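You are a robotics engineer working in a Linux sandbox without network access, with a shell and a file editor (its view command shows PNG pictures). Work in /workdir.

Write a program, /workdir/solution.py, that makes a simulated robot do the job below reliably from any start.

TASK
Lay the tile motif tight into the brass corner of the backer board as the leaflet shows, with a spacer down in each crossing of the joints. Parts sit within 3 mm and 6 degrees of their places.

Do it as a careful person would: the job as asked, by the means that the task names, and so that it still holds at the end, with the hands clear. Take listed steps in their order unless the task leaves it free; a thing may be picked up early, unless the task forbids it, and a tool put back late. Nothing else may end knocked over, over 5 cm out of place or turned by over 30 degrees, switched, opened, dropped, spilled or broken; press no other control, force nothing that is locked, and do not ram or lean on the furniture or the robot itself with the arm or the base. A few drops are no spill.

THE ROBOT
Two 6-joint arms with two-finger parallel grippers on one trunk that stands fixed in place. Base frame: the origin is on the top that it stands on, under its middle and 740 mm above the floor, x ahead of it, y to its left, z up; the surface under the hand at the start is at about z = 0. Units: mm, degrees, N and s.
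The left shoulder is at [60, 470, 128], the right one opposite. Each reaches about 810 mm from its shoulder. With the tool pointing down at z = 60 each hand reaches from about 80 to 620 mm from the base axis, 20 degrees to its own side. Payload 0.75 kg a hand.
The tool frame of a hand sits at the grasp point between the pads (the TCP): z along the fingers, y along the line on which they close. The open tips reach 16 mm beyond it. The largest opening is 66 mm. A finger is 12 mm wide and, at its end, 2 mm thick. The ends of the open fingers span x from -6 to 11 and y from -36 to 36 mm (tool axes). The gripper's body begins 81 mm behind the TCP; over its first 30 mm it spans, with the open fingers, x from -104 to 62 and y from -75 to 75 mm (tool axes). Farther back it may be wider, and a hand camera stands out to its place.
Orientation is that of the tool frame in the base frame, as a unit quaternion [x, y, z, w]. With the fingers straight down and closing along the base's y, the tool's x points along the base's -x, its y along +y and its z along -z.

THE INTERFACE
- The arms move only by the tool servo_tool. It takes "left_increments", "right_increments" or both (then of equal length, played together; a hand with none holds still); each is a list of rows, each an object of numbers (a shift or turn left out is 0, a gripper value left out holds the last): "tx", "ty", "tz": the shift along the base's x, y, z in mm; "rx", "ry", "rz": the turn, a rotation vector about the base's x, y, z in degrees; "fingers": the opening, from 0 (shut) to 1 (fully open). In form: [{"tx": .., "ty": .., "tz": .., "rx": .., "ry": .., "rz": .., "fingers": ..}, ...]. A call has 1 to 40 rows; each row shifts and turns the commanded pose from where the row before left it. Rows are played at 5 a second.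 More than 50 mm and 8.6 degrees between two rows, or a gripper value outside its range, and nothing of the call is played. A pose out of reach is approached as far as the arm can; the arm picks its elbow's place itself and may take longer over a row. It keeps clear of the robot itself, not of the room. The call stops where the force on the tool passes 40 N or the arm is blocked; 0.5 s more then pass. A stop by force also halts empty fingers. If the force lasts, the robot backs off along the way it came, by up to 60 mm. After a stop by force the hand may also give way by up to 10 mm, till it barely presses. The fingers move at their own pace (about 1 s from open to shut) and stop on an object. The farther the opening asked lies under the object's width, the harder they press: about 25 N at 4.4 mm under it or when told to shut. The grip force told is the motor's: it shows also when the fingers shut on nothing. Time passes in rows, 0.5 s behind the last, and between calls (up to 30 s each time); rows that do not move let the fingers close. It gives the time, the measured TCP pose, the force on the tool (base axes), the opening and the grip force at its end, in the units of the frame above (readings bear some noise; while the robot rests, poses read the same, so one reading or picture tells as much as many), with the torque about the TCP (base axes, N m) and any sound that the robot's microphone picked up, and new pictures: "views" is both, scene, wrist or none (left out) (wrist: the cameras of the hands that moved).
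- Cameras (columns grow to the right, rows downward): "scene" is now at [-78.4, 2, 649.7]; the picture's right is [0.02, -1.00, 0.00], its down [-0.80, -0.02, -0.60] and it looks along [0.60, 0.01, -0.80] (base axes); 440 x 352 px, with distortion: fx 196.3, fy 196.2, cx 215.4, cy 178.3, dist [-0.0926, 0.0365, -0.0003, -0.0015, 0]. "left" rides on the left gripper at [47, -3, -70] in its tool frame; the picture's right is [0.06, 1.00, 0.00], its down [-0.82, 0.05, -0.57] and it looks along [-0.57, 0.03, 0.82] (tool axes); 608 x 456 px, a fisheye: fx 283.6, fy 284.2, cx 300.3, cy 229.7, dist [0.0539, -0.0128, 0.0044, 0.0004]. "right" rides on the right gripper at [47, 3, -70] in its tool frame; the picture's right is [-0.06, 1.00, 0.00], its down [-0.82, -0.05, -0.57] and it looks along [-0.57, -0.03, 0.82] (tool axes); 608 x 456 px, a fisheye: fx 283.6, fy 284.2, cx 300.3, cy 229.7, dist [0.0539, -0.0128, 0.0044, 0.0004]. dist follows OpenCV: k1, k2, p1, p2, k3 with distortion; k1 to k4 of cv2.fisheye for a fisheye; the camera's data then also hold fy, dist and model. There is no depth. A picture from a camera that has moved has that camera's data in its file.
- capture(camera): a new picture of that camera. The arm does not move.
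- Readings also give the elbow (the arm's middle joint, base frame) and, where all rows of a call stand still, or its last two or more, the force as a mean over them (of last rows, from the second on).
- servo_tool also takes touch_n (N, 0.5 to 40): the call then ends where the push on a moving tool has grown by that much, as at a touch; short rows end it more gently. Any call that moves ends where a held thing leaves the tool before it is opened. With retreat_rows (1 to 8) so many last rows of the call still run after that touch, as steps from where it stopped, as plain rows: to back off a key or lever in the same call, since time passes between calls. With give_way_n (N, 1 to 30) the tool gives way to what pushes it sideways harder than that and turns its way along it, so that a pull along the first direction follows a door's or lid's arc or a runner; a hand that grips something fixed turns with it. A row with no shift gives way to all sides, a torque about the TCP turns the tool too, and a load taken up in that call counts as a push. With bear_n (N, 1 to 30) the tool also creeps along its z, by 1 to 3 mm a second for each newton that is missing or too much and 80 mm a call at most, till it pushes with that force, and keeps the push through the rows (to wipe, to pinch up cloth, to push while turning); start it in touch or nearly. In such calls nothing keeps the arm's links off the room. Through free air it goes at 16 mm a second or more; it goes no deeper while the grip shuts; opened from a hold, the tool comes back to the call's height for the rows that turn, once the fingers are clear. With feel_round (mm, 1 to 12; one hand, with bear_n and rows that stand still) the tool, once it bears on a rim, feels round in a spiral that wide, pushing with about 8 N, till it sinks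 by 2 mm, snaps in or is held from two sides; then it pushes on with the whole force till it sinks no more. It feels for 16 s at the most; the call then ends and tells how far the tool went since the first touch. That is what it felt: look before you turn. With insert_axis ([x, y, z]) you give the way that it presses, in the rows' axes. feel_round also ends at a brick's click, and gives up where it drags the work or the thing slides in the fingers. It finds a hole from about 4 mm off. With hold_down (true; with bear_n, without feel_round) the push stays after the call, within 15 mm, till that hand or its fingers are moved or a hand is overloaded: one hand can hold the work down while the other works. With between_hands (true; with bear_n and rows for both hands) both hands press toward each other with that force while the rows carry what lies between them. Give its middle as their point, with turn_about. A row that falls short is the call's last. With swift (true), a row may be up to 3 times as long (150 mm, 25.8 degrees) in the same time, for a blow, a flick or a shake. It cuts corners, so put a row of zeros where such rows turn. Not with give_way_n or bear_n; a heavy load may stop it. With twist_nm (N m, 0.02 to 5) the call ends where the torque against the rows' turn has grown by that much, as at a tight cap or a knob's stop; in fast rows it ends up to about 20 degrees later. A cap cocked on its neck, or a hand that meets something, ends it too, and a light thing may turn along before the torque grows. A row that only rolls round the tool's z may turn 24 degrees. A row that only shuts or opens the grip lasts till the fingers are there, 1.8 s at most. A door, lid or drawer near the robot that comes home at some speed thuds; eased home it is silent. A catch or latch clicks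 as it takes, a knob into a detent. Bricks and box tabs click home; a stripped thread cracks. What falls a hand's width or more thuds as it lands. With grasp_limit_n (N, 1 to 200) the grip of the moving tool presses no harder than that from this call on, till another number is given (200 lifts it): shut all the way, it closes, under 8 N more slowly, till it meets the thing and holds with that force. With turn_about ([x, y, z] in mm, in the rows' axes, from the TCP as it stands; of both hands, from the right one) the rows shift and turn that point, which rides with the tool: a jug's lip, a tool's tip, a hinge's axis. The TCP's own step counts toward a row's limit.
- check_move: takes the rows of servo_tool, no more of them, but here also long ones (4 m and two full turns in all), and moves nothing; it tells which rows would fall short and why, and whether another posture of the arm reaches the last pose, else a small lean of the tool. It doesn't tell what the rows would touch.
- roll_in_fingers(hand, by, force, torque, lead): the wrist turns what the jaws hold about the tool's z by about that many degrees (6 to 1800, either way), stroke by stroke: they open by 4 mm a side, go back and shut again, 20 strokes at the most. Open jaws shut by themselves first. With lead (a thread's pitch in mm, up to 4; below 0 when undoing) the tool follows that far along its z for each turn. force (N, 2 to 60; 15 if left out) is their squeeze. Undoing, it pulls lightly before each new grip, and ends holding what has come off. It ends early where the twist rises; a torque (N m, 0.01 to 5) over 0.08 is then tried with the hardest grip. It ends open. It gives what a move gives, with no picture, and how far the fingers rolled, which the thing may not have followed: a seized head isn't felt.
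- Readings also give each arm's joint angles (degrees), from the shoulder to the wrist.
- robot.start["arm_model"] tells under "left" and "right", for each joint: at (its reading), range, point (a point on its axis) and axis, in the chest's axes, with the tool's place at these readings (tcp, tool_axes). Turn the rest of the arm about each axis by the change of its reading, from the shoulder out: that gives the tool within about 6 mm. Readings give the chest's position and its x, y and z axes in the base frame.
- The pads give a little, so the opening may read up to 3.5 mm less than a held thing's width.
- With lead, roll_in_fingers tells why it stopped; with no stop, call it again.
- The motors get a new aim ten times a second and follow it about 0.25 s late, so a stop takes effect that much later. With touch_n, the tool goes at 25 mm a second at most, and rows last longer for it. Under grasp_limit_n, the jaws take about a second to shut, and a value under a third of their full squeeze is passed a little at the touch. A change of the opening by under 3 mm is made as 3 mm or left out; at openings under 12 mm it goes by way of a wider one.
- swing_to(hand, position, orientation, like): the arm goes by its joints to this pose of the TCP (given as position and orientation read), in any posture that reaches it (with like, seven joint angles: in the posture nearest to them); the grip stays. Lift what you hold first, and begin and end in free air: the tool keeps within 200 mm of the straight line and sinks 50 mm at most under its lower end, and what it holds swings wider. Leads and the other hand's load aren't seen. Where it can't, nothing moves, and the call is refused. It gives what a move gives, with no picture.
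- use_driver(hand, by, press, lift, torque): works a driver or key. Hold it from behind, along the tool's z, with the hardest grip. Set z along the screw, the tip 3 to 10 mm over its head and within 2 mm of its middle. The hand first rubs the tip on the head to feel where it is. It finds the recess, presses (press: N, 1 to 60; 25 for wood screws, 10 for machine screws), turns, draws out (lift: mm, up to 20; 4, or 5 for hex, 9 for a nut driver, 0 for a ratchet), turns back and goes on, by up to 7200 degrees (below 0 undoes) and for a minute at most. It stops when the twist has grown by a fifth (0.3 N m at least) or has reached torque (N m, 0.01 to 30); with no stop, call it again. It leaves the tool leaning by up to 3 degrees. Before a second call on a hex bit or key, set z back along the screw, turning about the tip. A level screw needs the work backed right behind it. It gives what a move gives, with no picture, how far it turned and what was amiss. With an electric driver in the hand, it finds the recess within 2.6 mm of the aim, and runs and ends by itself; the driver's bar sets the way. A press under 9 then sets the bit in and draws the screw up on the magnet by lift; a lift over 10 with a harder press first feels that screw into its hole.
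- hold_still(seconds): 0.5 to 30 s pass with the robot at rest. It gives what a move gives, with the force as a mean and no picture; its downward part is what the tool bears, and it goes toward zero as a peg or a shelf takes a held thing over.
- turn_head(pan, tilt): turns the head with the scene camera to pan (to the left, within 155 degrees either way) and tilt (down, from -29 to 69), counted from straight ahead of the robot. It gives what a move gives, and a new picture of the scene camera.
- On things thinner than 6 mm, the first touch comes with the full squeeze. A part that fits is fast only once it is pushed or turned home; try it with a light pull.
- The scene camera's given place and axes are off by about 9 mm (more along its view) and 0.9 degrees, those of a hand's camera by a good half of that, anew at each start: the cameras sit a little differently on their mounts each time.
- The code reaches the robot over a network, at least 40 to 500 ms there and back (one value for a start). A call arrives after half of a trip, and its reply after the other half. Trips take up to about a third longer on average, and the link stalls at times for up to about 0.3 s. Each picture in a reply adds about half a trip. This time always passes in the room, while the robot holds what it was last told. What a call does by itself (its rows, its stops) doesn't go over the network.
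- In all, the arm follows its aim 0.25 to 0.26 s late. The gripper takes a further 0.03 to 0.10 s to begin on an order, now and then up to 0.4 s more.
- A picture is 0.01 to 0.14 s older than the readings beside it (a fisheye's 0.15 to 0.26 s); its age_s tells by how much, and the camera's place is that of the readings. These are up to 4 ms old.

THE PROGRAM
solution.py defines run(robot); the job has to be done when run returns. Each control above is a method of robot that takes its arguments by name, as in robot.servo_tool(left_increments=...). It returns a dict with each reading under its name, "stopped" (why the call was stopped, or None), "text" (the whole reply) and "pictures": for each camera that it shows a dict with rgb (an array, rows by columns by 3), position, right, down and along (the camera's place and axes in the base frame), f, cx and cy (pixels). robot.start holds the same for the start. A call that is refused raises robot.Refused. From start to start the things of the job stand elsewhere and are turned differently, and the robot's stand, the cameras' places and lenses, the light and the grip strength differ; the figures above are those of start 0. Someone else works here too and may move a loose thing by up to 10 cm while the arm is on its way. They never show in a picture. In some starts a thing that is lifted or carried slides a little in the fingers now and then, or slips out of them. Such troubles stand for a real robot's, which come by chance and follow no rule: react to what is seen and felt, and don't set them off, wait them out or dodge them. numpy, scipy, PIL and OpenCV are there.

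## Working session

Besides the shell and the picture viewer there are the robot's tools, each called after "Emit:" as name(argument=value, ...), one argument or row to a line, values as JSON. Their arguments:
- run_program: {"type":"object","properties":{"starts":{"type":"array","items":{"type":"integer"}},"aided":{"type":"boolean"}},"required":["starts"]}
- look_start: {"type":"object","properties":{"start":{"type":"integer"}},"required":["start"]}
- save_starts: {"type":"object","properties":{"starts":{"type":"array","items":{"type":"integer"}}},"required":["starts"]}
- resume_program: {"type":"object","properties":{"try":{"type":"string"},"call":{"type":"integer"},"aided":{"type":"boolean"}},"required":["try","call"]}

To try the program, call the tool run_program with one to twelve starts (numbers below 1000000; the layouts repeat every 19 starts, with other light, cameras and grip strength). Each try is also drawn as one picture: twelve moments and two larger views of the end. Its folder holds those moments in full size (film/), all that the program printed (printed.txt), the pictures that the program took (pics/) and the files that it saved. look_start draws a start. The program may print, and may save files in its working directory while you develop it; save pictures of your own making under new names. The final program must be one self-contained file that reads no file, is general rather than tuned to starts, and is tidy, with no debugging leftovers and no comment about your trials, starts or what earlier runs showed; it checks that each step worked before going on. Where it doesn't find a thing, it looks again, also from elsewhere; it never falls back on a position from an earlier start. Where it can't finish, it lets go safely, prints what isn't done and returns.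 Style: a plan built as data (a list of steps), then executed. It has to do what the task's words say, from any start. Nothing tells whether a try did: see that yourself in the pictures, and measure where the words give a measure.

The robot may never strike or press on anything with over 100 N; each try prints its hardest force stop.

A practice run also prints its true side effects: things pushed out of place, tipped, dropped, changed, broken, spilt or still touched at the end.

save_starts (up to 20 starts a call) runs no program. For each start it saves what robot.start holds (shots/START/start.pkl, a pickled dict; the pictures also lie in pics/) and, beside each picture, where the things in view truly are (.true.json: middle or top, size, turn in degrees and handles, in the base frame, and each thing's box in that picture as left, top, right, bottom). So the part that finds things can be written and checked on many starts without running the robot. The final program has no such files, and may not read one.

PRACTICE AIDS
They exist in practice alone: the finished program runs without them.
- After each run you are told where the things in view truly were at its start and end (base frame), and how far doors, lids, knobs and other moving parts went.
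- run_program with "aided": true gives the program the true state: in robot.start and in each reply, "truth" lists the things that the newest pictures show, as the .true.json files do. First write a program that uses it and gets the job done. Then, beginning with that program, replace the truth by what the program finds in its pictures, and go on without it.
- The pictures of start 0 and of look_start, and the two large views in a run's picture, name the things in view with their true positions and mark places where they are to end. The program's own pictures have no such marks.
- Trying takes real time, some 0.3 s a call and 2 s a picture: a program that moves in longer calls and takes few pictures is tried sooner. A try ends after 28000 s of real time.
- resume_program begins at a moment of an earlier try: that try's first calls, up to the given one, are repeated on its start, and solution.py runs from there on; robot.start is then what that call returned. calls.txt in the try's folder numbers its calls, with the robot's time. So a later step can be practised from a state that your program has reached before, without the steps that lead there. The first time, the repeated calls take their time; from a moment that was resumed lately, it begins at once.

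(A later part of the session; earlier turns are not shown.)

```bash
cd /workdir && cat src/e_scene.py
```

```text
# ---------------------------------------------------------------------------------- the scene

class Clutter:
    """The tall things that stand behind the boards, taken to rise as a ramp from their front."""

    CELL, ORIGIN, SHAPE = 5.0, np.array([300.0, -600.0]), (68, 240)
    OVERHANG = 20.0

    def __init__(self, view, boards):
        cells = grid(*map(np.arange, self.SHAPE)) * self.CELL + self.ORIGIN
        points = np.c_[cells, np.zeros(len(cells))].reshape(*self.SHAPE, 3)
        pixels = view.project(points)
        for board in boards:
            view.hide(apply(board.pose, board.vertices), 0)
        bare = view.sample(view.colour("table") + view.hidden, pixels) > 0.5
        bare[-1] = False
        tall = cv2.morphologyEx(binary_fill_holes(~bare).astype(np.uint8), cv2.MORPH_OPEN, np.ones((9, 15)))
        labels = cv2.connectedComponents(tall)[1]
        tall = np.maximum.accumulate(np.isin(labels, labels[np.abs(points[..., 1]) < 250]) & (tall > 0))
        outside = cv2.distanceTransform((~tall).astype(np.uint8), cv2.DIST_L2, 3)
        self.depths = (np.cumsum(tall, axis=0) - outside) * self.CELL
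        self.boards, self.places = boards, np.array([board.position[:2] for board in boards])

    def depth(self, points):
        """How far points lie within the footprint, which follows corrections of the boards."""
        shift = np.median([board.position[:2] for board in self.boards] - self.places, axis=0)
        cells = ((np.asarray(points)[..., :2] - shift - self.ORIGIN) / self.CELL).round().astype(int)
        kept = np.clip(cells, 0, np.array(self.SHAPE) - 1)
        return self.depths[kept[..., 0], kept[..., 1]] + np.minimum(cells[..., 0], 0) * self.CELL

    def distance(self, points):
        depth = self.depth(points) + self.OVERHANG
        return np.maximum(-depth, points[..., 2] - 86 - 0.9 * np.maximum(depth, 0))


# How a held thing may have shifted along the tool's x and z, and tipped about its y.
SLIPS = [(0, 0, 0), (0, 0, 8), (0, 0, -8), (2.5, 0, 0), (-2.5, 0, 0), (0, 3, 0), (0, -2.5, 0), (0, 0, 17),
         (0, 0, -17), (6, 0, 0), (-6, 0, 0), (0, 3, 12), (0, 3, -12), (0, 0, 28), (0, 0, -28)]


class Scene:
    """What is where, and the arms' calibration. Each picture of a hand camera refines both."""

    # How much each arm's offsets and each board's place may change from picture to picture.
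    DRIFT = variance(np.tile(np.repeat((0.01, 0.03, 0.005), (6, 3, 3)), 2), 0.8, 0.8, 0.25,
                     [0.15, 0.15, 0.05] * 2)
    TILE_DRIFT = variance(0.15, 0.15, 0, 0, 0, 0.2)

    def __init__(self, robot):
        self.arms = [Arm(robot, side) for side in ("left", "right")]
        self.backer = Board(np.eye(4), 110, 110, BACKER_TOP, "grey")
        self.rails = Rails(np.eye(4), self.backer)
        self.boards = [self.backer, Board(np.eye(4), 115, 140, 12, "wood"),
                       Board(np.eye(4), 115, 140, 24, "wood")]
        self.fixtures = [*self.boards, self.rails]
        self.clutter = None
        self.things = []
        arm_doubt = [1.0, 0.4, 0.4, 2.5, 1.8, 3.5, 4.0, 2.0, 1.0, 0.4, 0.4, 0.4]
        self.doubt = variance(arm_doubt, arm_doubt, np.zeros(9))
        for arm in self.arms:
            self.find_fingers(arm)

    @staticmethod
    def find_fingers(arm):
        """Finds how the camera sits on the hand from where it shows the fingers."""
        view, fingers = View(arm.picture), Fingers(np.eye(4), arm.opening)
        view.pose = arm.camera
        points, _, normal, colours, _ = (v[::3] for v in edge_samples(view, fingers))
        for step, count in ((2.0, 7), (0.7, 2)):
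            shifts = grid(*[np.arange(-count, count + 1) * step] * 3)
            at = view.project(points - shifts[:, None])
            score = contrast(view, at, normal, colours, 1 + 2 * step)[0].sum(1)
            view.pose = shifted(view.pose, shifts[score.argmax()])
        fit(view, [fingers], (5, 3, 2), prior=variance([4.0] * 3, [0.3] * 3))
        arm.camera, arm.gain = view.pose, view.gain

    # -- the boards, and the cameras' poses

    def find_boards(self, picture):
        """Finds the boards and the clutter in a picture of the scene camera."""
        view = View(picture)
        for board, side in zip(self.boards, (0, 1, -1)):
            x, y = (320, 0) if side == 0 else self.backer.position[:2] + (0, 260 * side)
            turns = range(0, 90 if side == 0 else 180, 6)
            board.pose = search(view, [board], [flat(x, y, 0, a) for a in turns], 204, 12)[0]
            board.doubt = variance(10, 10, 0, 0, 0, 5)
            fit(view, [board], (5, 3, 2))
            if board.share < 0.3:
                raise Trouble("a board is not to be seen")
            self.forget(board, 4.0, 1.2)
        self.find_corner(view)
        self.clutter = Clutter(view, self.boards)
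        self.doubt[24:, 24:] += np.tile(variance(15, 12, 1), (3, 3))

    def find_corner(self, view):
        """Turns and shifts the backer till the picture is grey just where no rail hides it."""
        first, found = self.backer.pose, []
        points = apply(first, grid(*[np.arange(-120, 121, 4)] * 2, [BACKER_TOP]))
        shifts = grid(*[np.arange(-42, 43, 3)] * 2, [0])
        grey = view.sample(view.colour("grey"), view.project(points + shifts[:, None]))
        for turn in ANY_WAY:
            self.backer.pose = first @ flat(0, 0, 0, turn)
            scores = grey @ np.where(self.rails.hides(view.eye, points), -3, np.sign(self.backer.within(points)))
            found.append((scores.max(), shifted(self.backer.pose, shifts[scores.argmax()])))
        self.backer.pose = max(found, key=lambda pair: pair[0])[1]

    def forget(self, board, shift, turn):
        """Sets how unsure a board's place is."""
        first = 24 + 3 * self.boards.index(board)
        own = slice(first, first + 3)
        self.doubt[own], self.doubt[:, own] = 0, 0
        self.doubt[own, own] = variance(shift, shift, turn)

    def look(self, arm):
        """Takes in the arm's newest picture, or a fresh one. Gives its view."""
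        if arm.picture is None:
            arm.play([], rest=1, look=True)
        view = View(arm.picture, arm.gain)
        arm.gain, arm.picture = view.gain, None
        arm.saw_itself_at(arm.model())
        view.pose = arm.pose @ arm.camera
        Fingers(arm.pose, arm.opening).mask(view)
        if arm.held:
            self.see_held(view, arm.held)
        self.register(view, arm)
        return view

    def register(self, view, arm):
        """Fits the camera to the boards, also where one has been moved, and learns from the fit."""
        self.doubt = self.doubt + self.DRIFT
        bodies = [*self.fixtures, *self.tiles.values()]
        first = view.pose, self.doubt, [body.local for body in bodies]

        def attempt(give, moved=None):
            view.pose, self.doubt = first[0], first[1].copy()
            for body, local in zip(bodies, first[2]):
                body.local = local
            if moved:
                frames = [shifted(moved.pose @ flat(0, 0, 0, turn), (x, y, 0))
                          for x, y, turn in grid((-72, 0, 72), (-72, 0, 72), range(-28, 29, 4))]
                moved.pose = search(view, self.parts(moved), frames, 36, 6)[0]
                self.forget(moved, 8.0, 3.0)
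            result = self.fit_camera(view, arm, bodies, give)
            return result, sum(body.seen for body in bodies) * (not moved or moved.share > 0.6)

        (rows, steps, prior, covariance), seen = attempt(1)
        lost = [board for board in self.boards if self.missing(board)]
        if lost:
            counts = {(1, None): seen + 15, (4, None): attempt(4)[1]}
            counts.update({(1, board): attempt(1, board)[1] - 15 for board in lost if self.missing(board)})
            rows, steps, prior, covariance = attempt(*max(counts, key=counts.get))[0]
        gain = self.doubt @ rows.T @ np.linalg.inv(prior)
        self.doubt -= gain @ (prior - covariance) @ gain.T
        for each, change in zip(self.arms, (gain @ steps)[:24].reshape(2, 12)):
            each.offsets += change
        for tile in self.tiles.values():
            if tile.share < 0.6 and tile.expected > 24:
                self.follow(view, tile)
            tile.doubt = tile.doubt_after + self.TILE_DRIFT
        arm.saw_itself_at(view.pose @ inv(arm.camera))

    def follow(self, view, tile):
        """Takes a laid tile to have been knocked aside, if that suits a view much better."""
        knocked = Tile(tile.pose, tile.kind)
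        knocked.ride_on(self.backer)
        knocked.doubt = variance(3, 3, 0, 0, 0, 3)
        fit(view, [knocked], (int(min(5 * view.scale_at(tile.position), 14)), 5, 3, 2), self.standing(tile))
        if knocked.share > max(tile.share + 0.25, 0.65):
            tile.local, tile.doubt_after, tile.seen = knocked.local, knocked.doubt_after, knocked.seen

    def parts(self, board):
        return [board, self.rails, *self.tiles.values()] if board is self.backer else [board]

    def missing(self, board):
        """Whether the last fit found too few of a board's edges."""
        seen, expected = np.sum([(part.seen, part.expected) for part in self.parts(board)], axis=0)
        return seen < 0.65 * expected - 10 and (board is self.backer or expected > 70)

    def fit_camera(self, view, arm, bodies, give):
        """give tells how far the hand may be from where the calibration has it, 1 as a rule."""
        own = 12 * self.arms.index(arm)
        rows = np.zeros((24, 33))
        rows[:6, own:own + 12] = arm.model_rows()
        rows[[6, 7, 11, 12, 13, 17, 18, 19, 23], range(24, 33)] = 1
        prior = rows @ self.doubt @ rows.T + variance([0.6 * give] * 3, [0.22 * give] * 3, [1e-3] * 18)
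        pivot = arm.pose[:3, 3]
        blockers = [t for t in self.things if t.parent is not arm and t not in bodies]
        between = prior[:6, :6] + prior[6:12, 6:12] - prior[:6, 6:12] - prior[6:12, :6]
        doubt = np.max(np.diag(between) / np.repeat((3.0, 0.7), 3) ** 2)
        guess = align(view, bodies, between, pivot) if np.diag(prior)[3:6].max() > 0.5 else ()
        windows = (14, 9, 5, 3, 2) if doubt > 1 else (6, 3, 2)
        steps, covariance = fit(view, bodies, windows, blockers, prior, pivot, guess)
        return rows, steps[:24], prior, covariance[:24, :24]

    # -- what stands where

    @property
    def tiles(self):
        """The tiles that have been laid, by their slots."""
        return {t.slot: t for t in self.things if t.parent is self.backer and t.kind != "spacer"}

    @property
    def spacers(self):
        """The spacers that have been set, by their crossings."""
        return {t.slot: t for t in self.things if t.parent is self.backer and t.kind == "spacer"}

    def loose(self, kind=None):
        return [t for t in self.things if t.parent is None and kind in (None, t.kind)]

    def standing(self, *but):
        """All that is not in a hand, but for these."""
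        return [body for body in self.fixtures + self.things
                if body not in but and not isinstance(body.parent, Arm)]

    def support(self, point):
        """The height of the laid tiles, the rails, the board or the table under a point."""
        if any(part.distance((*point[:2], RAIL_TOP - 1)) < 3 for part in self.parts(self.backer)):
            return RAIL_TOP
        return max([board.height for board in self.boards if board.within(point) > 0], default=0.0)

    def supports(self, point, reach):
        """The heights of the tops round a point."""
        return {self.support(point + shift) for shift in grid(*[(-reach, 0, reach)] * 2, [0])}

    def room(self, points, *but):
        """How far points stay from the table and from all that stands on it, but for these."""
        middle = points.mean(0)
        reach = np.linalg.norm(points - middle, axis=1).max() + 90
        near = [b for b in self.standing(*but)
                if b in self.fixtures or np.linalg.norm(b.position - middle) < reach]
        return min(points[:, 2].min(), self.clutter.distance(points).min(),
                   *(body.distance(points).min() for body in near))

    def is_free(self, point):
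        return self.clutter.depth(point) < 10 and all(t.distance(point) > 4 for t in self.things)

    # -- finding tiles and spacers

    def refit(self, view, thing, sigmas, reach, spin=0.0):
        """Fits a thing whose edges may lie up to reach away. spin is its play round its own axis."""
        blockers = self.standing()
        if isinstance(thing.parent, Arm):
            blockers = list(self.tiles.values()) if thing.kind == "spacer" else []
        own_axis = np.r_[0, 0, 0, thing.local[:3, 2]] * spin
        thing.doubt = variance(*sigmas) + np.outer(own_axis, own_axis)
        widest = int(np.clip(reach * view.scale_at(thing.position), 3, 14))
        fit(view, [thing], sorted({widest, min(widest, 6), 3, 2}, reverse=True), blockers)
        thing.match = thing.rate(view, blockers)

    def see_held(self, view, thing):
        """Follows how a thing sits between the fingers, where it may slide and tip, and masks it."""
        before, first, shown = thing.match, thing.local, view.hidden.copy()
        for spacer in self.spacers.values():
            spacer.mask(view, 4)
        self.refit(view, thing, (0.15, 0.1, 0.15, 0.2, 0.3, 0.2), 0.5, 0.5)
        found = [(thing.match + 0.05, thing.match, thing.local)] if before else []
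        landed = thing.kind == "spacer" and self.room(apply(thing.pose, thing.hull)) < 1.2
        if not before or (thing.match < 0.86 and not landed):
            tips = pose(TIP - (0, 0, 4))
            for x, z, turn in SLIPS:
                thing.local = tips @ pose((x, 0, z), rot_y(turn)) @ inv(tips) @ first
                self.refit(view, thing, (1.5, 0.4, 1.2, 1, 3, 1), 3)
                if thing.kind == "spacer":
                    self.find_spin(view, thing, 21 if before else 45)
                self.refit(view, thing, (1.5, 0.3, 1.2, 1, 3, 1), 1, 4)
                slide = np.linalg.norm((inv(tips) @ thing.local @ inv(first) @ tips)[:3, 3])
                found.append((thing.match - slide / 100 - abs(turn) / 800, thing.match, thing.local))
                if thing.match > 0.9:
                    break
        _, thing.match, thing.local = max(found, key=lambda entry: entry[0])
        view.hidden = shown
        thing.mask(view, 4)

    @staticmethod
    def find_spin(view, spacer, most):
        """Turns a spacer about its axis till its cross suits the view."""
        def rate(frame):
            spacer.local = frame
            return spacer.rate(view)

        spacer.local = max([spacer.local @ flat(0, 0, 0, spin) for spin in range(-most, most + 1, 3)], key=rate)

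    def tile_rests(self, kind, point):
        """The ways in which a tile can lie at a place: flat, or leaning off a board or a tile."""
        tops = self.supports(point, 22)
        rests = [(np.eye(3), top) for top in tops]
        for board in self.boards:
            if abs(board.within(point)) < 35:
                local = apply(inv(board.pose), point)[:2]
                axis = np.argmax(np.abs(local) - board.corners[2])
                outward = yaw_of(board.pose) + 90 * axis + 180 * (local[axis] < 0)
                rests += [(rot_z(outward) @ rot_y(tilt), 0) for tilt in (15, 27)]
        if {BACKER_TOP, RAIL_TOP} <= tops:
            rests += [(self.backer.pose[:3, :3] @ rot_z(a) @ rot_y(14), BACKER_TOP) for a in (0, -45, -90)]
        return [resting(Tile.vertices, lean @ rot_z(turn), *point[:2], top)
                for turn in range(0, 360 if kind == "corner" else 90, 10) for lean, top in rests]

    def spacer_rests(self, point):
        """The ways in which a spacer can lie at a place, or hang in a hole or a crossing."""
        tops = self.supports(point, 12)
        return ([resting(Spacer.vertices, rot, *point[:2], top) for top in tops for rot in SPACER_RESTS]
                + [flat(*point[:2], top, yaw_of(self.backer.pose)) for top in tops if top > 20])

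    def tile_at(self, view, kinds, point):
        """The tile that best explains a patch of colour, if any does."""
        found = []
        for kind in kinds:
            frames = self.tile_rests(kind, point)
            for frame in search(view, [Tile(frames[0], kind)], frames, 21, 3, self.standing())[:4]:
                found.append(Tile(frame, kind))
                self.refit(view, found[-1], (3, 3, 1.5, 6, 6, 5), 4)
        tile = max(found, key=lambda t: 2 * t.seen - t.expected)
        return tile if self.level_tile(view, tile) else None

    def level_tile(self, view, tile):
        """Takes a fitted tile to lie flat if it nearly does. Tells whether the view bears it out."""
        fitted, seen, top = tile.pose, tile.seen, self.support(tile.position) + TILE_HEIGHT
        if tilt_of(fitted) < 9 and abs(fitted[2, 3] - top) < 5:
            tile.pose = flat(*view.on_plane(view.project(tile.position), top)[0], yaw_of(fitted))
            self.refit(view, tile, (2, 2, 0.5, 0.3, 0.3, 3), 2)
            if tile.seen < 0.9 * seen and len(self.supports(tile.position, 12)) > 1:
                tile.pose = fitted
                self.refit(view, tile, (2, 2, 1, 2, 2, 2), 1)
        return tile.share > 0.65 and sum(count > 2 for count in tile.sides.values()) > 2

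    def spacer_at(self, view, point):
        """The spacer that best explains a patch of orange, if any does."""
        found, frames = [], self.spacer_rests(point)
        for frame in search(view, [Spacer(frames[0])], frames, 10.5, 1.5, self.standing())[:14]:
            found.append(Spacer(frame))
            self.refit(view, found[-1], (2, 2, 0.5, 2, 2, 8), 2, 6)
        spacer = max(found, key=lambda s: s.match)
        return spacer if spacer.match > 0.62 else None

    def locate(self, view, thing):
        """Finds a loose thing again near where it was, or else forgets it. Tells which."""
        first = thing.pose
        self.things.remove(thing)
        if thing.kind == "spacer":
            found = self.spacer_at(view, thing.position)
        else:
            self.refit(view, thing, (3, 3, 1.5, 4, 4, 4), 4)
            sure = self.level_tile(view, thing) and thing.share > 0.8
            found = thing if sure else self.tile_at(view, (thing.kind,), first[:3, 3])
        if found:
            turn = 0 if thing.kind == "corner" else 90 * round(yaw_of(inv(found.pose) @ first) / 90)
            thing.pose = found.pose @ flat(0, 0, 0, turn)
            for double in self.loose(thing.kind):
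                if np.linalg.norm(double.position - thing.position) < 9:
                    self.things.remove(double)
            self.things.append(thing)
        return bool(found)

    def shows_well(self, view, thing, scale, part):
        """Whether a thing is near enough, and so much of its outline is in view."""
        return self.is_near(view, thing.position, scale) and (
            len(edge_samples(view, thing, self.standing())[0]) > part * len(thing.samples(view)[0]))

    @staticmethod
    def is_near(view, point, scale):
        return view.scale_at(point) > scale and unit(view.eye - point)[2] > 0.45

    def update(self, view):
        """Checks the things that a view shows well, and adds those that are not known."""
        for tile in self.tiles.values():
            if tile.share < 0.5 and tile.face_fit(view) < 0.6 and self.shows_well(view, tile, 0.95, 0.6):
                tile.ride_on(None)
        for thing in self.loose():
            if thing in self.things and self.shows_well(view, thing, 0.95, 0.75):
                self.locate(view, thing)
        shown = view.hidden.copy()
        for thing in [*self.things, self.rails]:
            thing.mask(view, 3)
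        unexplained, view.hidden = view.hidden < 0.5, shown
        for colour, kinds in (("blue", ("blue", "corner")), ("teal", ("teal",)),
                              ("yellow", ("yellow",)), ("orange", ())):
            patches = ((view.colour(colour, 3) > 0.55) & unexplained).astype(np.uint8)
            _, _, stats, middles = cv2.connectedComponentsWithStats(patches)
            for area, pixel in sorted(zip(stats[1:, 4], map(tuple, middles[1:])), reverse=True):
                point = view.on_plane(pixel, self.support(view.on_plane(pixel, 20)[0]) + 10)[0]
                if (150 < area / view.scale_at(point) ** 2 < (3500 if kinds else 1000)
                        and self.is_near(view, point, 0.7) and self.is_free(point)):
                    thing = self.tile_at(view, kinds, point) if kinds else self.spacer_at(view, point)
                    if thing and self.shows_well(view, thing, 0.65, 0.6) and self.is_free(thing.position):
                        self.things.append(thing)
```

```bash
cd /workdir && sed -n 1,360p src/f_work.py
```

```text
# ---------------------------------------------------------------------------------- the work

# The motif row by row from the brass corner: each tile's kind, and how it may be turned.
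MOTIF = {(0, 0): ("corner", (0,)), (0, 1): ("teal", ANY_WAY), (0, 2): ("corner", (270,)),
         (1, 0): ("blue", ANY_WAY), (1, 1): ("yellow", ANY_WAY), (1, 2): ("blue", ANY_WAY),
         (2, 0): ("corner", (90,)), (2, 1): ("teal", ANY_WAY), (2, 2): ("corner", (180,))}
CROSSINGS = [(0, 0), (0, 1), (1, 0), (1, 1)]
# Down the rows and along them, in the backer's axes.
OUTWARD = np.array([[0.0, -1.0, 0.0], [1.0, 0.0, 0.0]])
# Tiles are laid with joints a little wide, to take the spacers, and are closed up afterwards.
FIRST_PLACE, LAYING_PITCH, NARROWEST_GAP = -53.3, 53.8, 1.2

# Where the hands look from, as x, y to the hand's own side, and the way that the camera faces.
LOOKOUTS = [(210, 290, 0), (330, 300, 0), (440, 300, 0)]
MORE_LOOKOUTS = [(480, 400, 30), (330, 450, 60), (170, 380, 100), (200, 160, -110),
                 (420, 150, -40), (330, 300, -90), (380, 280, 150), (330, 60, -70)]


def held_at(point, rot):
    """The pose of a tool that is turned by rot and has its fingertips at a point."""
    return pose(point - rot @ TIP, rot)


def raised(frame, by):
    return shifted(frame, UP * by)


def fingertip(side, opening=Arm.FULL_OPENING):
    return TIP + (0, side * opening / 2, 0)


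def tile_grip(turn, lean, depth):
    """The tool's pose in the frame of a tile that it holds."""
    return held_at(UP * (0.05 * abs(lean) - depth), pointing_down(turn, lean))


def spacer_grip(height, turn, lean):
    """The tool's pose in the frame of a spacer that it holds at a height."""
    rot = pointing_down(turn, lean)
    return held_at(UP * height + 4 * rot[:, 2], rot)


def price(options):
    """What the cheapest of some (cost, ...) options costs."""
    return min((option[0] for option in options), default=np.inf)


def cheapest(options, what):
    """The rest of the (cost, ...) option that costs least."""
    if not np.isfinite(price(options)):
        raise Trouble(f"no hand can {what}")
    return min(options, key=lambda option: option[0])[1:]


class Handler:
    """Moving about, looking, taking and putting down. What does not work out raises Trouble."""

    def __init__(self, robot):
        self.robot, self.scene = robot, Scene(robot)
        self.arms, self.backer = self.scene.arms, self.scene.backer

    def cost(self, arm, frame, points, *but, margin=1.0):
        """How awkward and how tight a pose is for a hand, and the way down to it."""
        strain = arm.strain(frame)
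        if np.isfinite(strain):
            strain += arm.strain(raised(frame, 40))
        if not np.isfinite(strain):
            return np.inf
        body = self.scene.room(apply(frame, HAND_POINTS))
        if body < 8:
            return np.inf
        tips = self.scene.room(np.vstack([apply(raised(frame, z), points) for z in (0, 10)]), *but)
        if tips < margin:
            return np.inf
        return strain + max(1 - body / 30, 0) + 1.4 * max(1 - tips / 4, 0) ** 2

    def travel(self, arm, goal, opening=None):
        """Takes a hand to a pose, with the other one out of the way. Gives the view from there."""
        for other in self.arms:
            if other is not arm:
                self.park(other)
        self.cruise(arm, goal, opening, look=True)
        return self.scene.look(arm)

    def cruise(self, arm, goal, opening=None, look=False):
        """Moves a hand to a pose, as low as clears everything on the way."""
        points = np.vstack([arm.points(), arm.points(opening), HAND_POINTS])
        for height in range(60, 260, 15):
            start, end = (raised(f, max(height - f[2, 3], 0)) for f in (arm.pose, goal))
            level = arm.path([start, end], 36)[len(arm.path([start], 36)) - 1:]
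            if all(self.scene.room(apply(arm.model(q), points)) > 14 and arm.linkage.base_room(q) > -4 for q in level):
                break
        arm.move(start, end, goal, step=36, opening=opening, look=look)

    def park(self, arm):
        if not arm.parked:
            goal = pose((270, -440 * arm.linkage.sign, 200), pointing_down(0))
            if self.scene.clutter is None:
                arm.move(goal, step=36)
            else:
                self.cruise(arm, goal)
            arm.parked = True

    def clear_hands(self):
        for arm in self.arms:
            self.park(arm)

    def find_boards(self):
        if self.scene.clutter is None:
            self.clear_hands()
            self.scene.find_boards(self.robot.capture(camera="scene")["pictures"]["scene"])

    def look_from(self, arm, x, y, facing):
        """Looks down from over a place, if the hand gets there. Gives the view."""
        frame = pose((x, y, 180), pointing_down(facing))
        if not np.isfinite(arm.strain(frame)):
            return None
        view = self.travel(arm, frame, Arm.FULL_OPENING)
        self.scene.update(view)
        return view

    def look_at_backer(self, arm=None):
        """Looks at the backer from as nearly above it as a hand gets. Gives the view."""
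        arm = arm or min(self.arms, key=lambda a: 80 * a.parked + a.linkage.sign * self.backer.position[1])
        for aside in (30, 60, 90, 120, 160):
            view = self.look_from(arm, *self.backer.position[:2] - (20, aside * arm.linkage.sign), 0)
            if view:
                return view
        raise Trouble("the backer board is out of reach")

    def survey(self):
        """Looks over the backer and the parts with both hands, and further while any is missing."""
        for arm in self.arms[::-1]:
            side = -arm.linkage.sign
            self.look_at_backer(arm)
            for x, y, facing in LOOKOUTS:
                self.look_from(arm, x, y * side, facing * side)
        for arm, (x, y, facing) in itertools.product(self.arms, MORE_LOOKOUTS):
            if not self.all_known():
                self.look_from(arm, x, -y * arm.linkage.sign, -facing * arm.linkage.sign)

    def all_known(self):
        kinds = [thing.kind for thing in self.scene.things]
        wanted = [kind for kind, _ in MOTIF.values()] + ["spacer"] * len(CROSSINGS)
        return all(kinds.count(kind) >= wanted.count(kind) for kind in wanted)

    def find_again(self, view, thing):
        if not self.scene.locate(view, thing):
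            self.scene.update(view)
            raise Trouble(f"a {thing.kind} part is not where it was")

    def study(self, thing):
        """Looks at a thing from close by, where nothing hides it, and across its axis."""
        options, rim = [], apply(thing.pose, thing.hull) + 2 * UP
        for arm, facing, lean, back in itertools.product(self.arms, range(0, 360, 30), (0, 15), (50, 90)):
            rot = pointing_down(facing, lean)
            frame = held_at(thing.position - back * rot[:, 2], rot)
            eye = apply(frame, arm.camera[:3, 3])
            cost = self.cost(arm, frame, finger_points(Arm.FULL_OPENING), margin=10) + back / 40
            cost += 10 * np.any([board.hides(eye, rim) for board in self.scene.boards], axis=0).mean()
            options.append((cost + 2 * abs(unit(eye - thing.position) @ thing.pose[:3, 2]), arm, frame))
        arm, frame = cheapest(options, f"look at a {thing.kind} part")
        self.find_again(self.travel(arm, frame, Arm.FULL_OPENING), thing)

    def at_hand(self, kind):
        """The loose things of a kind. One that has strayed onto the backer has to go first."""
        things = self.scene.loose(kind)
        if not things:
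            raise Trouble(f"no {kind} part is to be seen")
        return [thing for thing in things if self.backer.within(thing.position) > 0] or things

    def close_on(self, arm, thing, grip, width):
        """From just above a thing, takes it and lifts it."""
        frame, opening = thing.pose @ grip, arm.opening
        arm.nudge(frame)
        if not arm.settle(frame, 2.0, 1.4):
            raise Trouble(f"the fingers do not get down round a {thing.kind} part")
        arm.set_fingers(0)
        if not arm.grips(width):
            arm.set_fingers(opening)
            raise Trouble(f"the fingers missed a {thing.kind} part")
        slide = (inv(arm.pose) @ thing.pose - inv(grip))[:3, 3] * (1, 0, 1)
        thing.parent, thing.local, thing.match = arm, shifted(inv(grip), slide), 0
        arm.held, arm.held_width = thing, width
        arm.move(raised(arm.pose, 30), step=8, look=True)
        self.check_hold(arm)
        self.scene.look(arm)

    @staticmethod
    def check_hold(arm):
        if not arm.grips(arm.held_width):
            raise Trouble(f"a {arm.held.kind} part has slipped out of the fingers")

    def carry(self, arm, place):
        """Takes the held thing to a little above a pose."""
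        self.travel(arm, raised(place, 30) @ inv(arm.held.local))
        self.check_hold(arm)

    def bring(self, arm, place):
        """A short move of the held thing to a pose, and a look at where it has got."""
        frame = place @ inv(arm.held.local)
        if np.linalg.norm(step_between(arm.pose, frame)[3:]) > 20 or self.scene.room(apply(frame, HAND_POINTS)) < 2:
            raise Trouble(f"a {arm.held.kind} part has turned too far in the fingers")
        arm.nudge(frame, arm.held.local[:3, 3], look=True)
        self.check_hold(arm)
        self.scene.look(arm)

    def lower(self, arm, place, height, level, upright):
        """Brings the held thing to a height over place(), within these tolerances."""
        for _ in range(10):
            self.bring(arm, raised(place(), height))
            miss = step_between(arm.held.pose, raised(place(), height))
            if (np.hypot(*miss[:2]) < level and abs(miss[2]) < upright
                    and np.abs(miss[3:]).max() < 3 and arm.held.match > 0.5):
                return
        raise Trouble(f"a {arm.held.kind} part does not get to its place")

    def let_go(self, arm, spare):
        """Opens the fingers by a little and lifts them clear. Gives the view from there."""
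        arm.set_fingers(arm.held_width + spare)
        arm.held.ride_on(None)
        arm.held = None
        arm.nudge(raised(arm.pose, 22), step=4, look=True)
        return self.scene.look(arm)

    def free_places(self, arm):
        """Where a hand could put down what it holds, the best first: (tool's axes, spot)."""
        thing, places = arm.held, []
        spots = [apply(board.pose, (x, y, board.height)) for board in self.scene.boards[1:]
                 for x, y in grid((-78, -26, 26, 78), (-100, -50, 0, 50, 100))]
        if thing.kind != "spacer":
            spots += [apply(self.backer.pose, (x, -y, BACKER_TOP)) for x, y in grid(*[(0, 35, 70)] * 2)]
        spots = [s for s in spots if all(t.distance(s) > 42 for t in self.scene.standing(*self.scene.boards))]
        for turn in range(0, 360, 30):
            def awkward(lean):
                tilt = tilt_of(pointing_down(turn, lean) @ thing.local[:3, :3])
                return max(tilt - 48 * (thing.kind == "spacer"), 0) / 4 + (lean / 40) ** 2

            for lean, spot in itertools.product(sorted(range(-42, 43, 3), key=awkward)[:9:4], spots):
                rot = pointing_down(turn, lean)
                cost = awkward(lean) + arm.strain(held_at(spot, rot))
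                cost += min(arm.strain(held_at(spot, pointing_down(turn, -lean))), 1)
                places.append((cost + np.linalg.norm(spot - thing.position) / 300, rot, spot))
        return [place[1:] for place in sorted(places, key=lambda p: p[0]) if np.isfinite(place[0])]

    def set_down(self, arm, suits=lambda thing: True):
        """Puts what a hand holds on a free place, as upright as it can, and so that it suits."""
        thing, points = arm.held, finger_points(arm.held_width + 12)

        def place():
            return resting(thing.vertices, rot @ thing.local[:3, :3], *spot)

        for rot, spot in self.free_places(arm):
            if np.isfinite(self.cost(arm, place() @ inv(thing.local), points)) and suits(thing.left_at(place())):
                break
        else:
            raise Trouble(f"there is no place to put a {thing.kind} part down")
        self.carry(arm, place())
        for height in (9, 0.5):
            self.bring(arm, raised(place(), height))
        self.find_again(self.let_go(arm, 12), thing)

    def free_hands(self):
        """Lifts the hands out of the work, and puts down what they still hold."""
        for arm in self.arms:
            if arm.held and not arm.grips(arm.held_width):
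                self.scene.things.remove(arm.held)
                arm.held = None
            if arm.pose[2, 3] < 80:
                arm.move(raised(arm.pose, 25), step=8)
            if arm.held:
                self.set_down(arm)

    def note_setback(self):
        """Has the hands try other poses than those in which something has just gone wrong."""
        for arm in self.arms:
            if not arm.parked:
                arm.setbacks.append(arm.q)

    def give_up(self):
        """Leaves the work with the hands empty and clear of it."""
        with contextlib.suppress(Trouble):
            self.free_hands()
        for arm in self.arms:
            with contextlib.suppress(Trouble):
                if arm.held:
                    arm.move(raised(arm.pose, 2 - self.scene.room(apply(arm.pose, arm.points()))), step=5)
                    self.let_go(arm, 12)
            with contextlib.suppress(Trouble):
                self.park(arm)


class Tiler(Handler):
    """The skills of the job. Each returns at once if its work is done, and checks its outcome."""

    def __init__(self, robot):
        super().__init__(robot)
        self.closed_up = set()

    # -- tiles

    def lies(self, slot):
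        """How far from the backer's middle a laid tile lies, down the rows and along them."""
        return OUTWARD @ self.scene.tiles[slot].local[:3, 3]

    def skew(self, slot):
        return abs(wrap(yaw_of(self.scene.tiles[slot].local), 90))

    def wanted(self, slot):
        """Where a tile is to lie, so that its joints will take the spacers."""
        wanted = FIRST_PLACE + LAYING_PITCH * np.array(slot)
        for axis, before in enumerate([(slot[0] - 1, slot[1]), (slot[0], slot[1] - 1)]):
            if before in self.scene.tiles:
                behind = self.lies(before)[axis] + TILE / 2 * self.skew(before) * RAD
                wanted[axis] = max(wanted[axis], behind + LAYING_PITCH - 0.5)
        return wanted

    def landing(self, slot, turn, grip):
        """Where a tile is set down: short of its place, with room for the finger on the inside."""
        closing = rot_z(turn) @ grip[:3, 1]
        finger_room = 3.5 + 0.07 * (180 - tilt_of(grip))
        gaps = np.where(np.equal(slot, 0), 5.2, 2.0) + finger_room * np.abs(OUTWARD @ closing)
        return self.backer.pose @ pose((self.wanted(slot) + gaps) @ OUTWARD + UP * RAIL_TOP, rot_z(turn))

    def tile_grips(self, tile):
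        """The ways to take a tile, as (cost, arm, grip, opening)."""
        grips = []
        for arm, way, lean in itertools.product(self.arms, ANY_WAY, (0, 12, -12, 24, -24)):
            for extra, opening, depth in ((0, Arm.FULL_OPENING, 7.3), (2, TILE + 6, 7.3), (4, TILE + 8, 4.8)):
                grip = tile_grip(way, lean, depth)
                cost = self.cost(arm, tile.pose @ grip, finger_points(opening), tile, margin=0.5)
                if np.isfinite(cost):
                    grips.append((cost + extra + (lean / 35) ** 2, arm, grip, opening))
                    break
        return grips

    def tile_ways(self, grips, slot):
        """The ways on to a slot from these grips, as (cost, arm, grip, opening, turn)."""
        ways = []
        for (cost, arm, grip, opening), turn in itertools.product(grips, MOTIF[slot][1]):
            frame = self.landing(slot, turn, grip) @ grip
            ways.append((cost + self.cost(arm, frame, np.array([(0, 0, -60.0)])), arm, grip, opening, turn))
        return ways

    def choose_tile(self, slot):
        """Shares the loose tiles of a kind out among its open slots. Gives this slot's tile."""
        kind = MOTIF[slot][0]
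        tiles = self.at_hand(kind)
        others = [s for s in MOTIF if MOTIF[s][0] == kind and s not in self.scene.tiles and s != slot]
        costs = [[min(price(self.tile_ways(grips, s)), 30 if grips or s != slot else 90)
                  for s in [slot, *others][:len(tiles)]] for grips in map(self.tile_grips, tiles)]
        return tiles[linear_sum_assignment(np.transpose(costs))[1][0]]

    def take_tile(self, arm, tile, grip, opening):
        def over(height):
            return shifted(tile.pose @ grip, height * tile.pose[:3, 2])

        self.find_again(self.travel(arm, over(45), opening), tile)
        if not np.isfinite(self.cost(arm, over(0), finger_points(opening), tile, margin=-1)):
            raise Trouble(f"a {tile.kind} tile does not lie as it did")
```

```bash
cd /workdir && sed -n 360,700p src/f_work.py; cat src/g_plan.py
```

```text
            raise Trouble(f"a {tile.kind} tile does not lie as it did")
        arm.move(over(14), look=True)
        self.find_again(self.scene.look(arm), tile)
        arm.settle(over(14), (opening - TILE) / 4, 4.0)
        self.close_on(arm, tile, grip, TILE)

    def place_tile(self, slot):
        """Sets a tile down near its slot, by way of a free place if no hand can do it at once."""
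        tile = self.choose_tile(slot)
        if not np.isfinite(price(self.tile_ways(self.tile_grips(tile), slot))):
            self.study(tile)
        grips = self.tile_grips(tile)
        if not np.isfinite(price(self.tile_ways(grips, slot))):
            arm, grip, opening = cheapest(grips, f"take a {tile.kind} tile")
            self.take_tile(arm, tile, grip, opening)
            self.set_down(arm, lambda there: price(self.tile_ways(self.tile_grips(there), slot)) < 8)
            grips = self.tile_grips(tile)
        arm, grip, opening, turn = cheapest(self.tile_ways(grips, slot), "take a tile to its place")
        self.take_tile(arm, tile, grip, opening)

        def place():
            return self.landing(slot, turn, grip)

        self.carry(arm, place())
        self.lower(arm, place, 14, 1.8, 3.0)
        self.lower(arm, place, -0.2, 2.6, 1.6)
        self.find_again(self.let_go(arm, 3.5), tile)

    def claim_tile(self, slot):
        """Counts a loose tile as laid if pushes will get it into a slot. Tells whether one is."""
        kind, turns = MOTIF[slot]
        for tile in self.scene.loose(kind):
            local = inv(self.backer.pose) @ tile.pose
            left = OUTWARD @ local[:3, 3] - self.wanted(slot)
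            if (left.min() > -3 and left.max() < 22 and tilt_of(local) < 5
                    and abs(local[2, 3] - RAIL_TOP) < 3.5
                    and any(abs(wrap(yaw_of(local) - turn)) < 12 for turn in turns)):
                tile.parent, tile.slot = self.backer, slot
                tile.local = flat(*local[:2, 3], RAIL_TOP, yaw_of(local))
                tile.doubt = variance(1, 1, 0, 0, 0, 1)
                self.closed_up.discard(slot)
        return slot in self.scene.tiles

    def poise_finger(self, tile, out, offset):
        """Brings one fingertip of open jaws over a spot near a tile, with the other one raised.

        Shutting moves it against out. Gives the hand, the finger's side and the pose at the spot.
        """
        def stance(side, lean):
            rot = pointing_down(np.arctan2(out[1], out[0]) / RAD - 90 * side, lean) @ rot_x(15 * side)
            spot = tile.local[:3, 3] + offset + UP * 0.06 * abs(lean)
            return self.backer.pose @ pose(spot - rot @ fingertip(side), rot)

        def effort(arm, side, lean):
            frame, points = stance(side, lean), finger_points(Arm.FULL_OPENING)
            turning = abs(arm.joints_for(frame)[5] - arm.q[5]) / 400
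            return (self.cost(arm, frame, points, tile, self.backer, margin=0.5)
                    + (lean / 25) ** 2 + turning + arm.parked)

        choices = itertools.product(self.arms, (-1, 1), (0, 10, -10, 20, -20, 30, -30))
        arm, side, lean = cheapest([(effort(*choice), *choice) for choice in choices], "push a tile")
        self.travel(arm, raised(stance(side, lean), 17), Arm.FULL_OPENING)
        arm.settle(raised(stance(side, lean), 15), 2.0, 4.0, fingertip(side))
        arm.nudge(stance(side, lean), fingertip(side), look=True)
        self.scene.look(arm)
        return arm, side, stance(side, lean)

    def stroke(self, arm, tile, opening, shift):
        """Shuts the jaws to an opening, which should shift a tile so, and sees what it has done."""
        arm.set_fingers(max(opening, 14), look=True)
        tile.local, tile.doubt = shifted(tile.local, shift), variance(2, 2, 0, 0, 0, 2.5)
        self.scene.look(arm)
        if tile.share < 0.4:
            raise Trouble("a pushed tile is not where it should be")

    def push_tile(self, slot, axis, to):
        """Sets one fingertip down behind a tile and closes the jaws till the tile lies at to."""
        def finger_beyond(opening):
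            """How far the fingertip is from the backer's middle, less half a tile."""
            return out @ apply(inv(self.backer.pose) @ arm.pose, fingertip(side, opening)) - TILE / 2

        tile, out = self.scene.tiles[slot], OUTWARD[axis]
        arm, side, stance = self.poise_finger(tile, out, out * (TILE / 2 + 4.5) - UP * 7.4)
        if not arm.settle(stance, 3.2, 2.2, fingertip(side)):
            raise Trouble("a finger does not get down behind a tile")
        at_rail = slot[axis] == 0
        for _ in range(3):
            left = self.lies(slot)[axis] - to
            if left < (0.7 if at_rail else 0.3):
                break
            goal = to + (-0.5 if at_rail else 0.5 if left > 1.2 else 0)
            opening = (goal + arm.push_error - finger_beyond(0)) / (finger_beyond(1) - finger_beyond(0))
            if arm.opening - opening < 3.5:
                arm.set_fingers(arm.opening + 4)
            self.stroke(arm, tile, opening, out * (max(goal, to) - self.lies(slot)[axis]))
            error = np.clip(finger_beyond(arm.opening) - self.lies(slot)[axis], -2, 2)
            arm.push_error += 0.6 * (error - arm.push_error)
        arm.set_fingers(Arm.FULL_OPENING)
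        arm.nudge(raised(arm.pose, 20), step=7)

    def drag_tile(self, slot, axis, to):
        """Presses one fingertip on a tile's face and closes the jaws till the tile lies at to."""
        tile, sign = self.scene.tiles[slot], np.sign(self.lies(slot)[axis] - to)
        out = sign * OUTWARD[axis]
        arm, side, _ = self.poise_finger(tile, out, out * 6 - UP * 3.5)
        for _ in range(4):
            before = sign * (self.lies(slot)[axis] - to)
            if before < 0.7:
                break
            self.stroke(arm, tile, arm.opening - 2 * before - 2, -out * before / 2)
            if sign * (self.lies(slot)[axis] - to) > before - 0.5 and arm.lift_force < 15:
                arm.nudge(raised(arm.pose, -3), fingertip(side, arm.opening))
        arm.nudge(raised(arm.pose, 20), step=7, look=True)
        tile.doubt = variance(1, 1, 0, 0, 0, 1)
        self.scene.look(arm)

    def lay_tile(self, slot):
        if slot not in self.scene.tiles and not self.claim_tile(slot):
            self.place_tile(slot)
            if not self.claim_tile(slot):
                raise Trouble("a tile has not come down where it should")
        for _ in range(6):
            left = self.lies(slot) - self.wanted(slot) - np.where(np.equal(slot, 0), 1.0, 0.5)
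            left[[(slot[0] + 1, slot[1]) in self.scene.tiles, (slot[0], slot[1] + 1) in self.scene.tiles]] = -1
            if slot in self.closed_up or left.max() < 0:
                self.closed_up.add(slot)
                return
            self.push_tile(slot, left.argmax(), self.wanted(slot)[left.argmax()])
        raise Trouble("a tile does not close up to its place")

    def close_up(self):
        """Pushes the outer tiles in, where the joints are still wide."""
        for axis, line in itertools.product((0, 1), (1, 0, 2)):
            slot = (line, 2) if axis else (2, line)
            if self.lies(slot)[axis] > PITCH + 0.7:
                self.push_tile(slot, axis, PITCH)

    # -- spacers

    def corners(self, crossing):
        """Where the corners of the four tiles round a crossing lie, by their slots."""
        slots = [(crossing[0] + i, crossing[1] + j) for i in (0, 1) for j in (0, 1)]
        middle = np.mean([self.lies(slot) for slot in slots], axis=0)
        return {slot: min(apply(self.scene.tiles[slot].local, Tile.vertices) @ OUTWARD.T,
                          key=lambda corner: np.linalg.norm(corner - middle)) for slot in slots}

    def seat(self, crossing, turn=0):
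        """A spacer's pose in the middle of the opening between four tiles."""
        corners = self.corners(crossing)
        before, places = np.equal(list(corners), crossing), list(corners.values())
        low, high = np.where(before, places, -99).max(0), np.where(before, 99, places).min(0)
        return self.backer.pose @ pose((low + high) / 2 @ OUTWARD + UP * RAIL_TOP, rot_z(turn))

    def open_crossing(self, crossing):
        """Drags back the tiles that have strayed into the way of a spacer's cross."""
        def stray(slot, axis):
            """How far a tile lies from its place towards the crossing."""
            off = self.lies(slot)[axis] - FIRST_PLACE - LAYING_PITCH * slot[axis]
            return off if slot[axis] == crossing[axis] else -off

        for _ in range(4):
            corners = self.corners(crossing)
            gap, axis, *pair = min((corners[b][axis] - corners[a][axis], axis, a, b) for axis in (0, 1)
                                   for a, b in itertools.permutations(corners, 2) if a[axis] < b[axis])
            if gap > NARROWEST_GAP:
                return
            slot = max(pair, key=lambda each: stray(each, axis))
            by = max(stray(slot, axis), 3.0 - gap) * (-1 if slot[axis] == crossing[axis] else 1)
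            self.drag_tile(slot, axis, self.lies(slot)[axis] + by)
        raise Trouble("a joint is too narrow for its spacer")

    def seatings(self, arm, crossing, grip):
        """The four ways to turn a spacer in a crossing, as (cost, turn)."""
        seat, points = self.seat(crossing), finger_points(2 * KNOB + 10)
        return [(self.cost(arm, seat @ flat(0, 0, 0, turn) @ grip, points, margin=0), turn)
                for turn in ANY_WAY]

    def spacer_ways(self, spacer, crossing):
        """The ways to take a spacer by its knob straight to a crossing, as (cost, arm, grip).

        The fingers lean against its axis, so that the hand's camera sees the cross under the disc.
        """
        ways = []
        for arm, lean, turn in itertools.product(self.arms, (40, 46, 34, 28), range(0, 90, 15)):
            own = []
            for grip in (spacer_grip(10, turn + quarter, lean) for quarter in ANY_WAY):
                frame = spacer.pose @ grip
                if frame[2, 2] < -0.68:
                    cost = self.cost(arm, frame, finger_points(2 * KNOB + 10), spacer)
                    own.append((cost + 3 * (1 + frame[2, 2]) + 2 * abs(frame[2, 1]), grip))
            if np.isfinite(price(own)):
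                cost = price(own) + price(self.seatings(arm, crossing, own[0][1])) + abs(lean - 40) / 6
                ways.append((cost + arm.parked, arm, *cheapest(own, "take a spacer")))
        return ways

    def righting_ways(self, spacer):
        """The ways to take a spacer so as to put it down better, as (cost, arm, grip, width)."""
        ways, about_face = [], pose(2 * TIP * (1, 0, 0), rot_z(180))
        for height, width, most in ((1, 2 * DISC, 180), (11, 2 * KNOB, 76)):
            points = finger_points(width + 8)
            for turn, lean in itertools.product(range(0, 360, 10), range(4, most + 1, 8)):
                grip = spacer_grip(height, turn, lean)
                for arm, way in itertools.product(self.arms, (grip, grip @ about_face)):
                    frame = spacer.pose @ way
                    if frame[2, 2] < -0.7 and abs(frame[2, 1]) < 0.6:
                        cost = self.cost(arm, frame, points, spacer, margin=-3.5)
                        cost += max(lean - 76, 0) / 8 + 3 * abs(frame[2, 1]) + 2 * (1 + frame[2, 2])
                        ways.append((cost + arm.parked, arm, way, width))
        return ways

    def take_spacer(self, arm, spacer, grip, width):
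        """Takes a spacer, unless it turns out to lie otherwise. Tells whether it did."""
        for back in (34, 14):
            before, frame = spacer.pose, spacer.pose @ grip
            goal = shifted(frame, -back * frame[:3, 2])
            if back > 20:
                view = self.travel(arm, goal, width + 24)
            else:
                arm.move(goal, opening=width + 9, look=True)
                view = self.scene.look(arm)
            self.find_again(view, spacer)
            if before[:3, 2] @ spacer.pose[:3, 2] < np.cos(14 * RAD):
                return False
            tipping = rot_of(np.cross(before[:3, 2], spacer.pose[:3, 2]) / RAD)
            grip = inv(spacer.pose) @ pose(spacer.position, tipping @ before[:3, :3]) @ grip
        frame = spacer.pose @ grip
        arm.settle(shifted(frame, -14 * frame[:3, 2]), 2.5, 4.0)
        self.close_on(arm, spacer, grip, width)
        return True

    def fetch_spacer(self, crossing):
        """Takes a spacer by its knob, after righting one if need be. Gives the hand and its seating."""
        def suits(spacer):
            return tilt_of(spacer.pose) > 90 or np.isfinite(price(self.spacer_ways(spacer, crossing)))

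        studied = []
        for _ in range(12):
            spacers = self.at_hand("spacer")
            ways = [(*way, s) for s in spacers for way in self.spacer_ways(s, crossing)]
            if np.isfinite(price(ways)):
                arm, grip, spacer = cheapest(ways, "take a spacer")
                if self.take_spacer(arm, spacer, grip, 2 * KNOB):
                    cost, turn = min(self.seatings(arm, crossing, inv(spacer.local)))
                    if np.isfinite(cost):
                        return arm, turn
            elif unsure := [s for s in spacers if s not in studied]:
                studied.append(unsure[0])
                self.study(unsure[0])
                continue
            else:
                ways = [(*way, s) for s in spacers for way in self.righting_ways(s)]
                arm, grip, width, spacer = cheapest(ways, "right a spacer")
                self.take_spacer(arm, spacer, grip, width)
            if arm.held:
                self.set_down(arm, suits)
        raise Trouble("no spacer gets into the fingers")

    def is_down(self, view, spacer, crossing):
        """Whether a spacer that is down in a crossing suits a view as well as any other."""
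        self.scene.things.remove(spacer)
        sunk = Spacer(self.seat(crossing))
        self.scene.refit(view, sunk, (0.8, 0.8, 0.5, 2, 2, 0.1), 3)
        rival = self.scene.spacer_at(view, sunk.position) or sunk
        down = sunk.match > max(0.7, rival.match - 0.04) and sunk.position[2] < RAIL_TOP + 2.4
        spacer.pose = (sunk if down else rival).pose
        self.scene.things.append(spacer)
        return down

    def sink(self, arm, crossing, turn):
        """Lets the held spacer down into a crossing. Where it catches, it is lifted and turned a little."""
        def seat():
            return self.seat(crossing, turn + twist)

        spacer, hover = arm.held, BLADE_DEPTH + 2.5
        for twist in (0, 0, 0, 5, -5, 0):
            self.lower(arm, seat, hover, 1.3, 2.0)
            for _ in range(3):
                self.bring(arm, seat())
                x, y, height = spacer.position - seat()[:3, 3]
                if np.hypot(x, y) > 3 or height > BLADE_DEPTH - 1.5:
                    break
                if height < 1.6:
                    return
            arm.nudge(raised(arm.pose, hover - height))
        raise Trouble("a spacer does not go into its crossing")

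    def spacers_by(self, crossing):
        return [spacer for spacer in self.scene.loose("spacer")
                if np.linalg.norm(spacer.position - self.seat(crossing)[:3, 3]) < 12]

    def claim_spacer(self, view, crossing):
        """Counts a loose spacer as set if a view shows it down in a crossing. Tells whether one is."""
        for spacer in self.spacers_by(crossing)[:1]:
            if self.is_down(view, spacer, crossing):
                spacer.ride_on(self.backer)
                spacer.slot = crossing
        return crossing in self.scene.spacers

    def set_spacer(self, crossing):
        if crossing in self.scene.spacers or (
                self.spacers_by(crossing) and self.claim_spacer(self.look_at_backer(), crossing)):
            return
        if not self.spacers_by(crossing):
            self.open_crossing(crossing)
        arm, turn = self.fetch_spacer(crossing)
        self.carry(arm, self.seat(crossing, turn))
        self.sink(arm, crossing, turn)
        if not self.claim_spacer(self.let_go(arm, 10), crossing):
            raise Trouble("a spacer is not down in its crossing")

    # -- the finished work

    def inspect(self):
        """Looks over the motif, and checks each part against its place."""
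        view = self.look_at_backer()
        if len(self.scene.tiles) < len(MOTIF):
            raise Trouble("not all tiles are to be seen in their places")
        for crossing, spacer in self.scene.spacers.items():
            if not self.is_down(view, spacer, crossing):
                spacer.ride_on(None)
                raise Trouble("a spacer has come out of its crossing")
        for slot in MOTIF:
            if np.linalg.norm(self.lies(slot) - PITCH * (np.array(slot) - 1)) > 2.7 or self.skew(slot) > 5:
                raise Trouble("a tile is off its place")


# ---------------------------------------------------------------------------------- the plan

TRIES = 7
PLAN = [
    ("free the hands", Tiler.free_hands, ()),
    ("find the boards", Tiler.find_boards, ()),
    ("find the parts", Tiler.survey, ()),
    *[(f"lay the {kind} tile in row {row + 1}, column {column + 1}", Tiler.lay_tile, ((row, column),))
      for (row, column), (kind, _) in MOTIF.items()],
    *[(f"set spacer {i + 1}", Tiler.set_spacer, (crossing,)) for i, crossing in enumerate(CROSSINGS)],
    ("close up the joints", Tiler.close_up, ()),
    ("check the motif", Tiler.inspect, ()),
    ("clear the hands", Tiler.clear_hands, ()),
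]


def carry_out(tiler):
    """Goes through the plan. Gives the number of the step that went wrong, if one did."""
    for number, (name, skill, arguments) in enumerate(PLAN):
        try:
            skill(tiler, *arguments)
        except Trouble as trouble:
            print(f"{name}: {trouble}")
            return number
    return None


def run(robot):
    tiler, setbacks = Tiler(robot), []
    while (failed := carry_out(tiler)) is not None:
        setbacks.append(failed)
        tiler.note_setback()
        if setbacks.count(failed) == TRIES:
            tiler.give_up()
            print("Not done:", "; ".join(name for name, _, _ in PLAN[max(setbacks):-1]))
            return
    print("The motif is laid and its spacers are set.")
```

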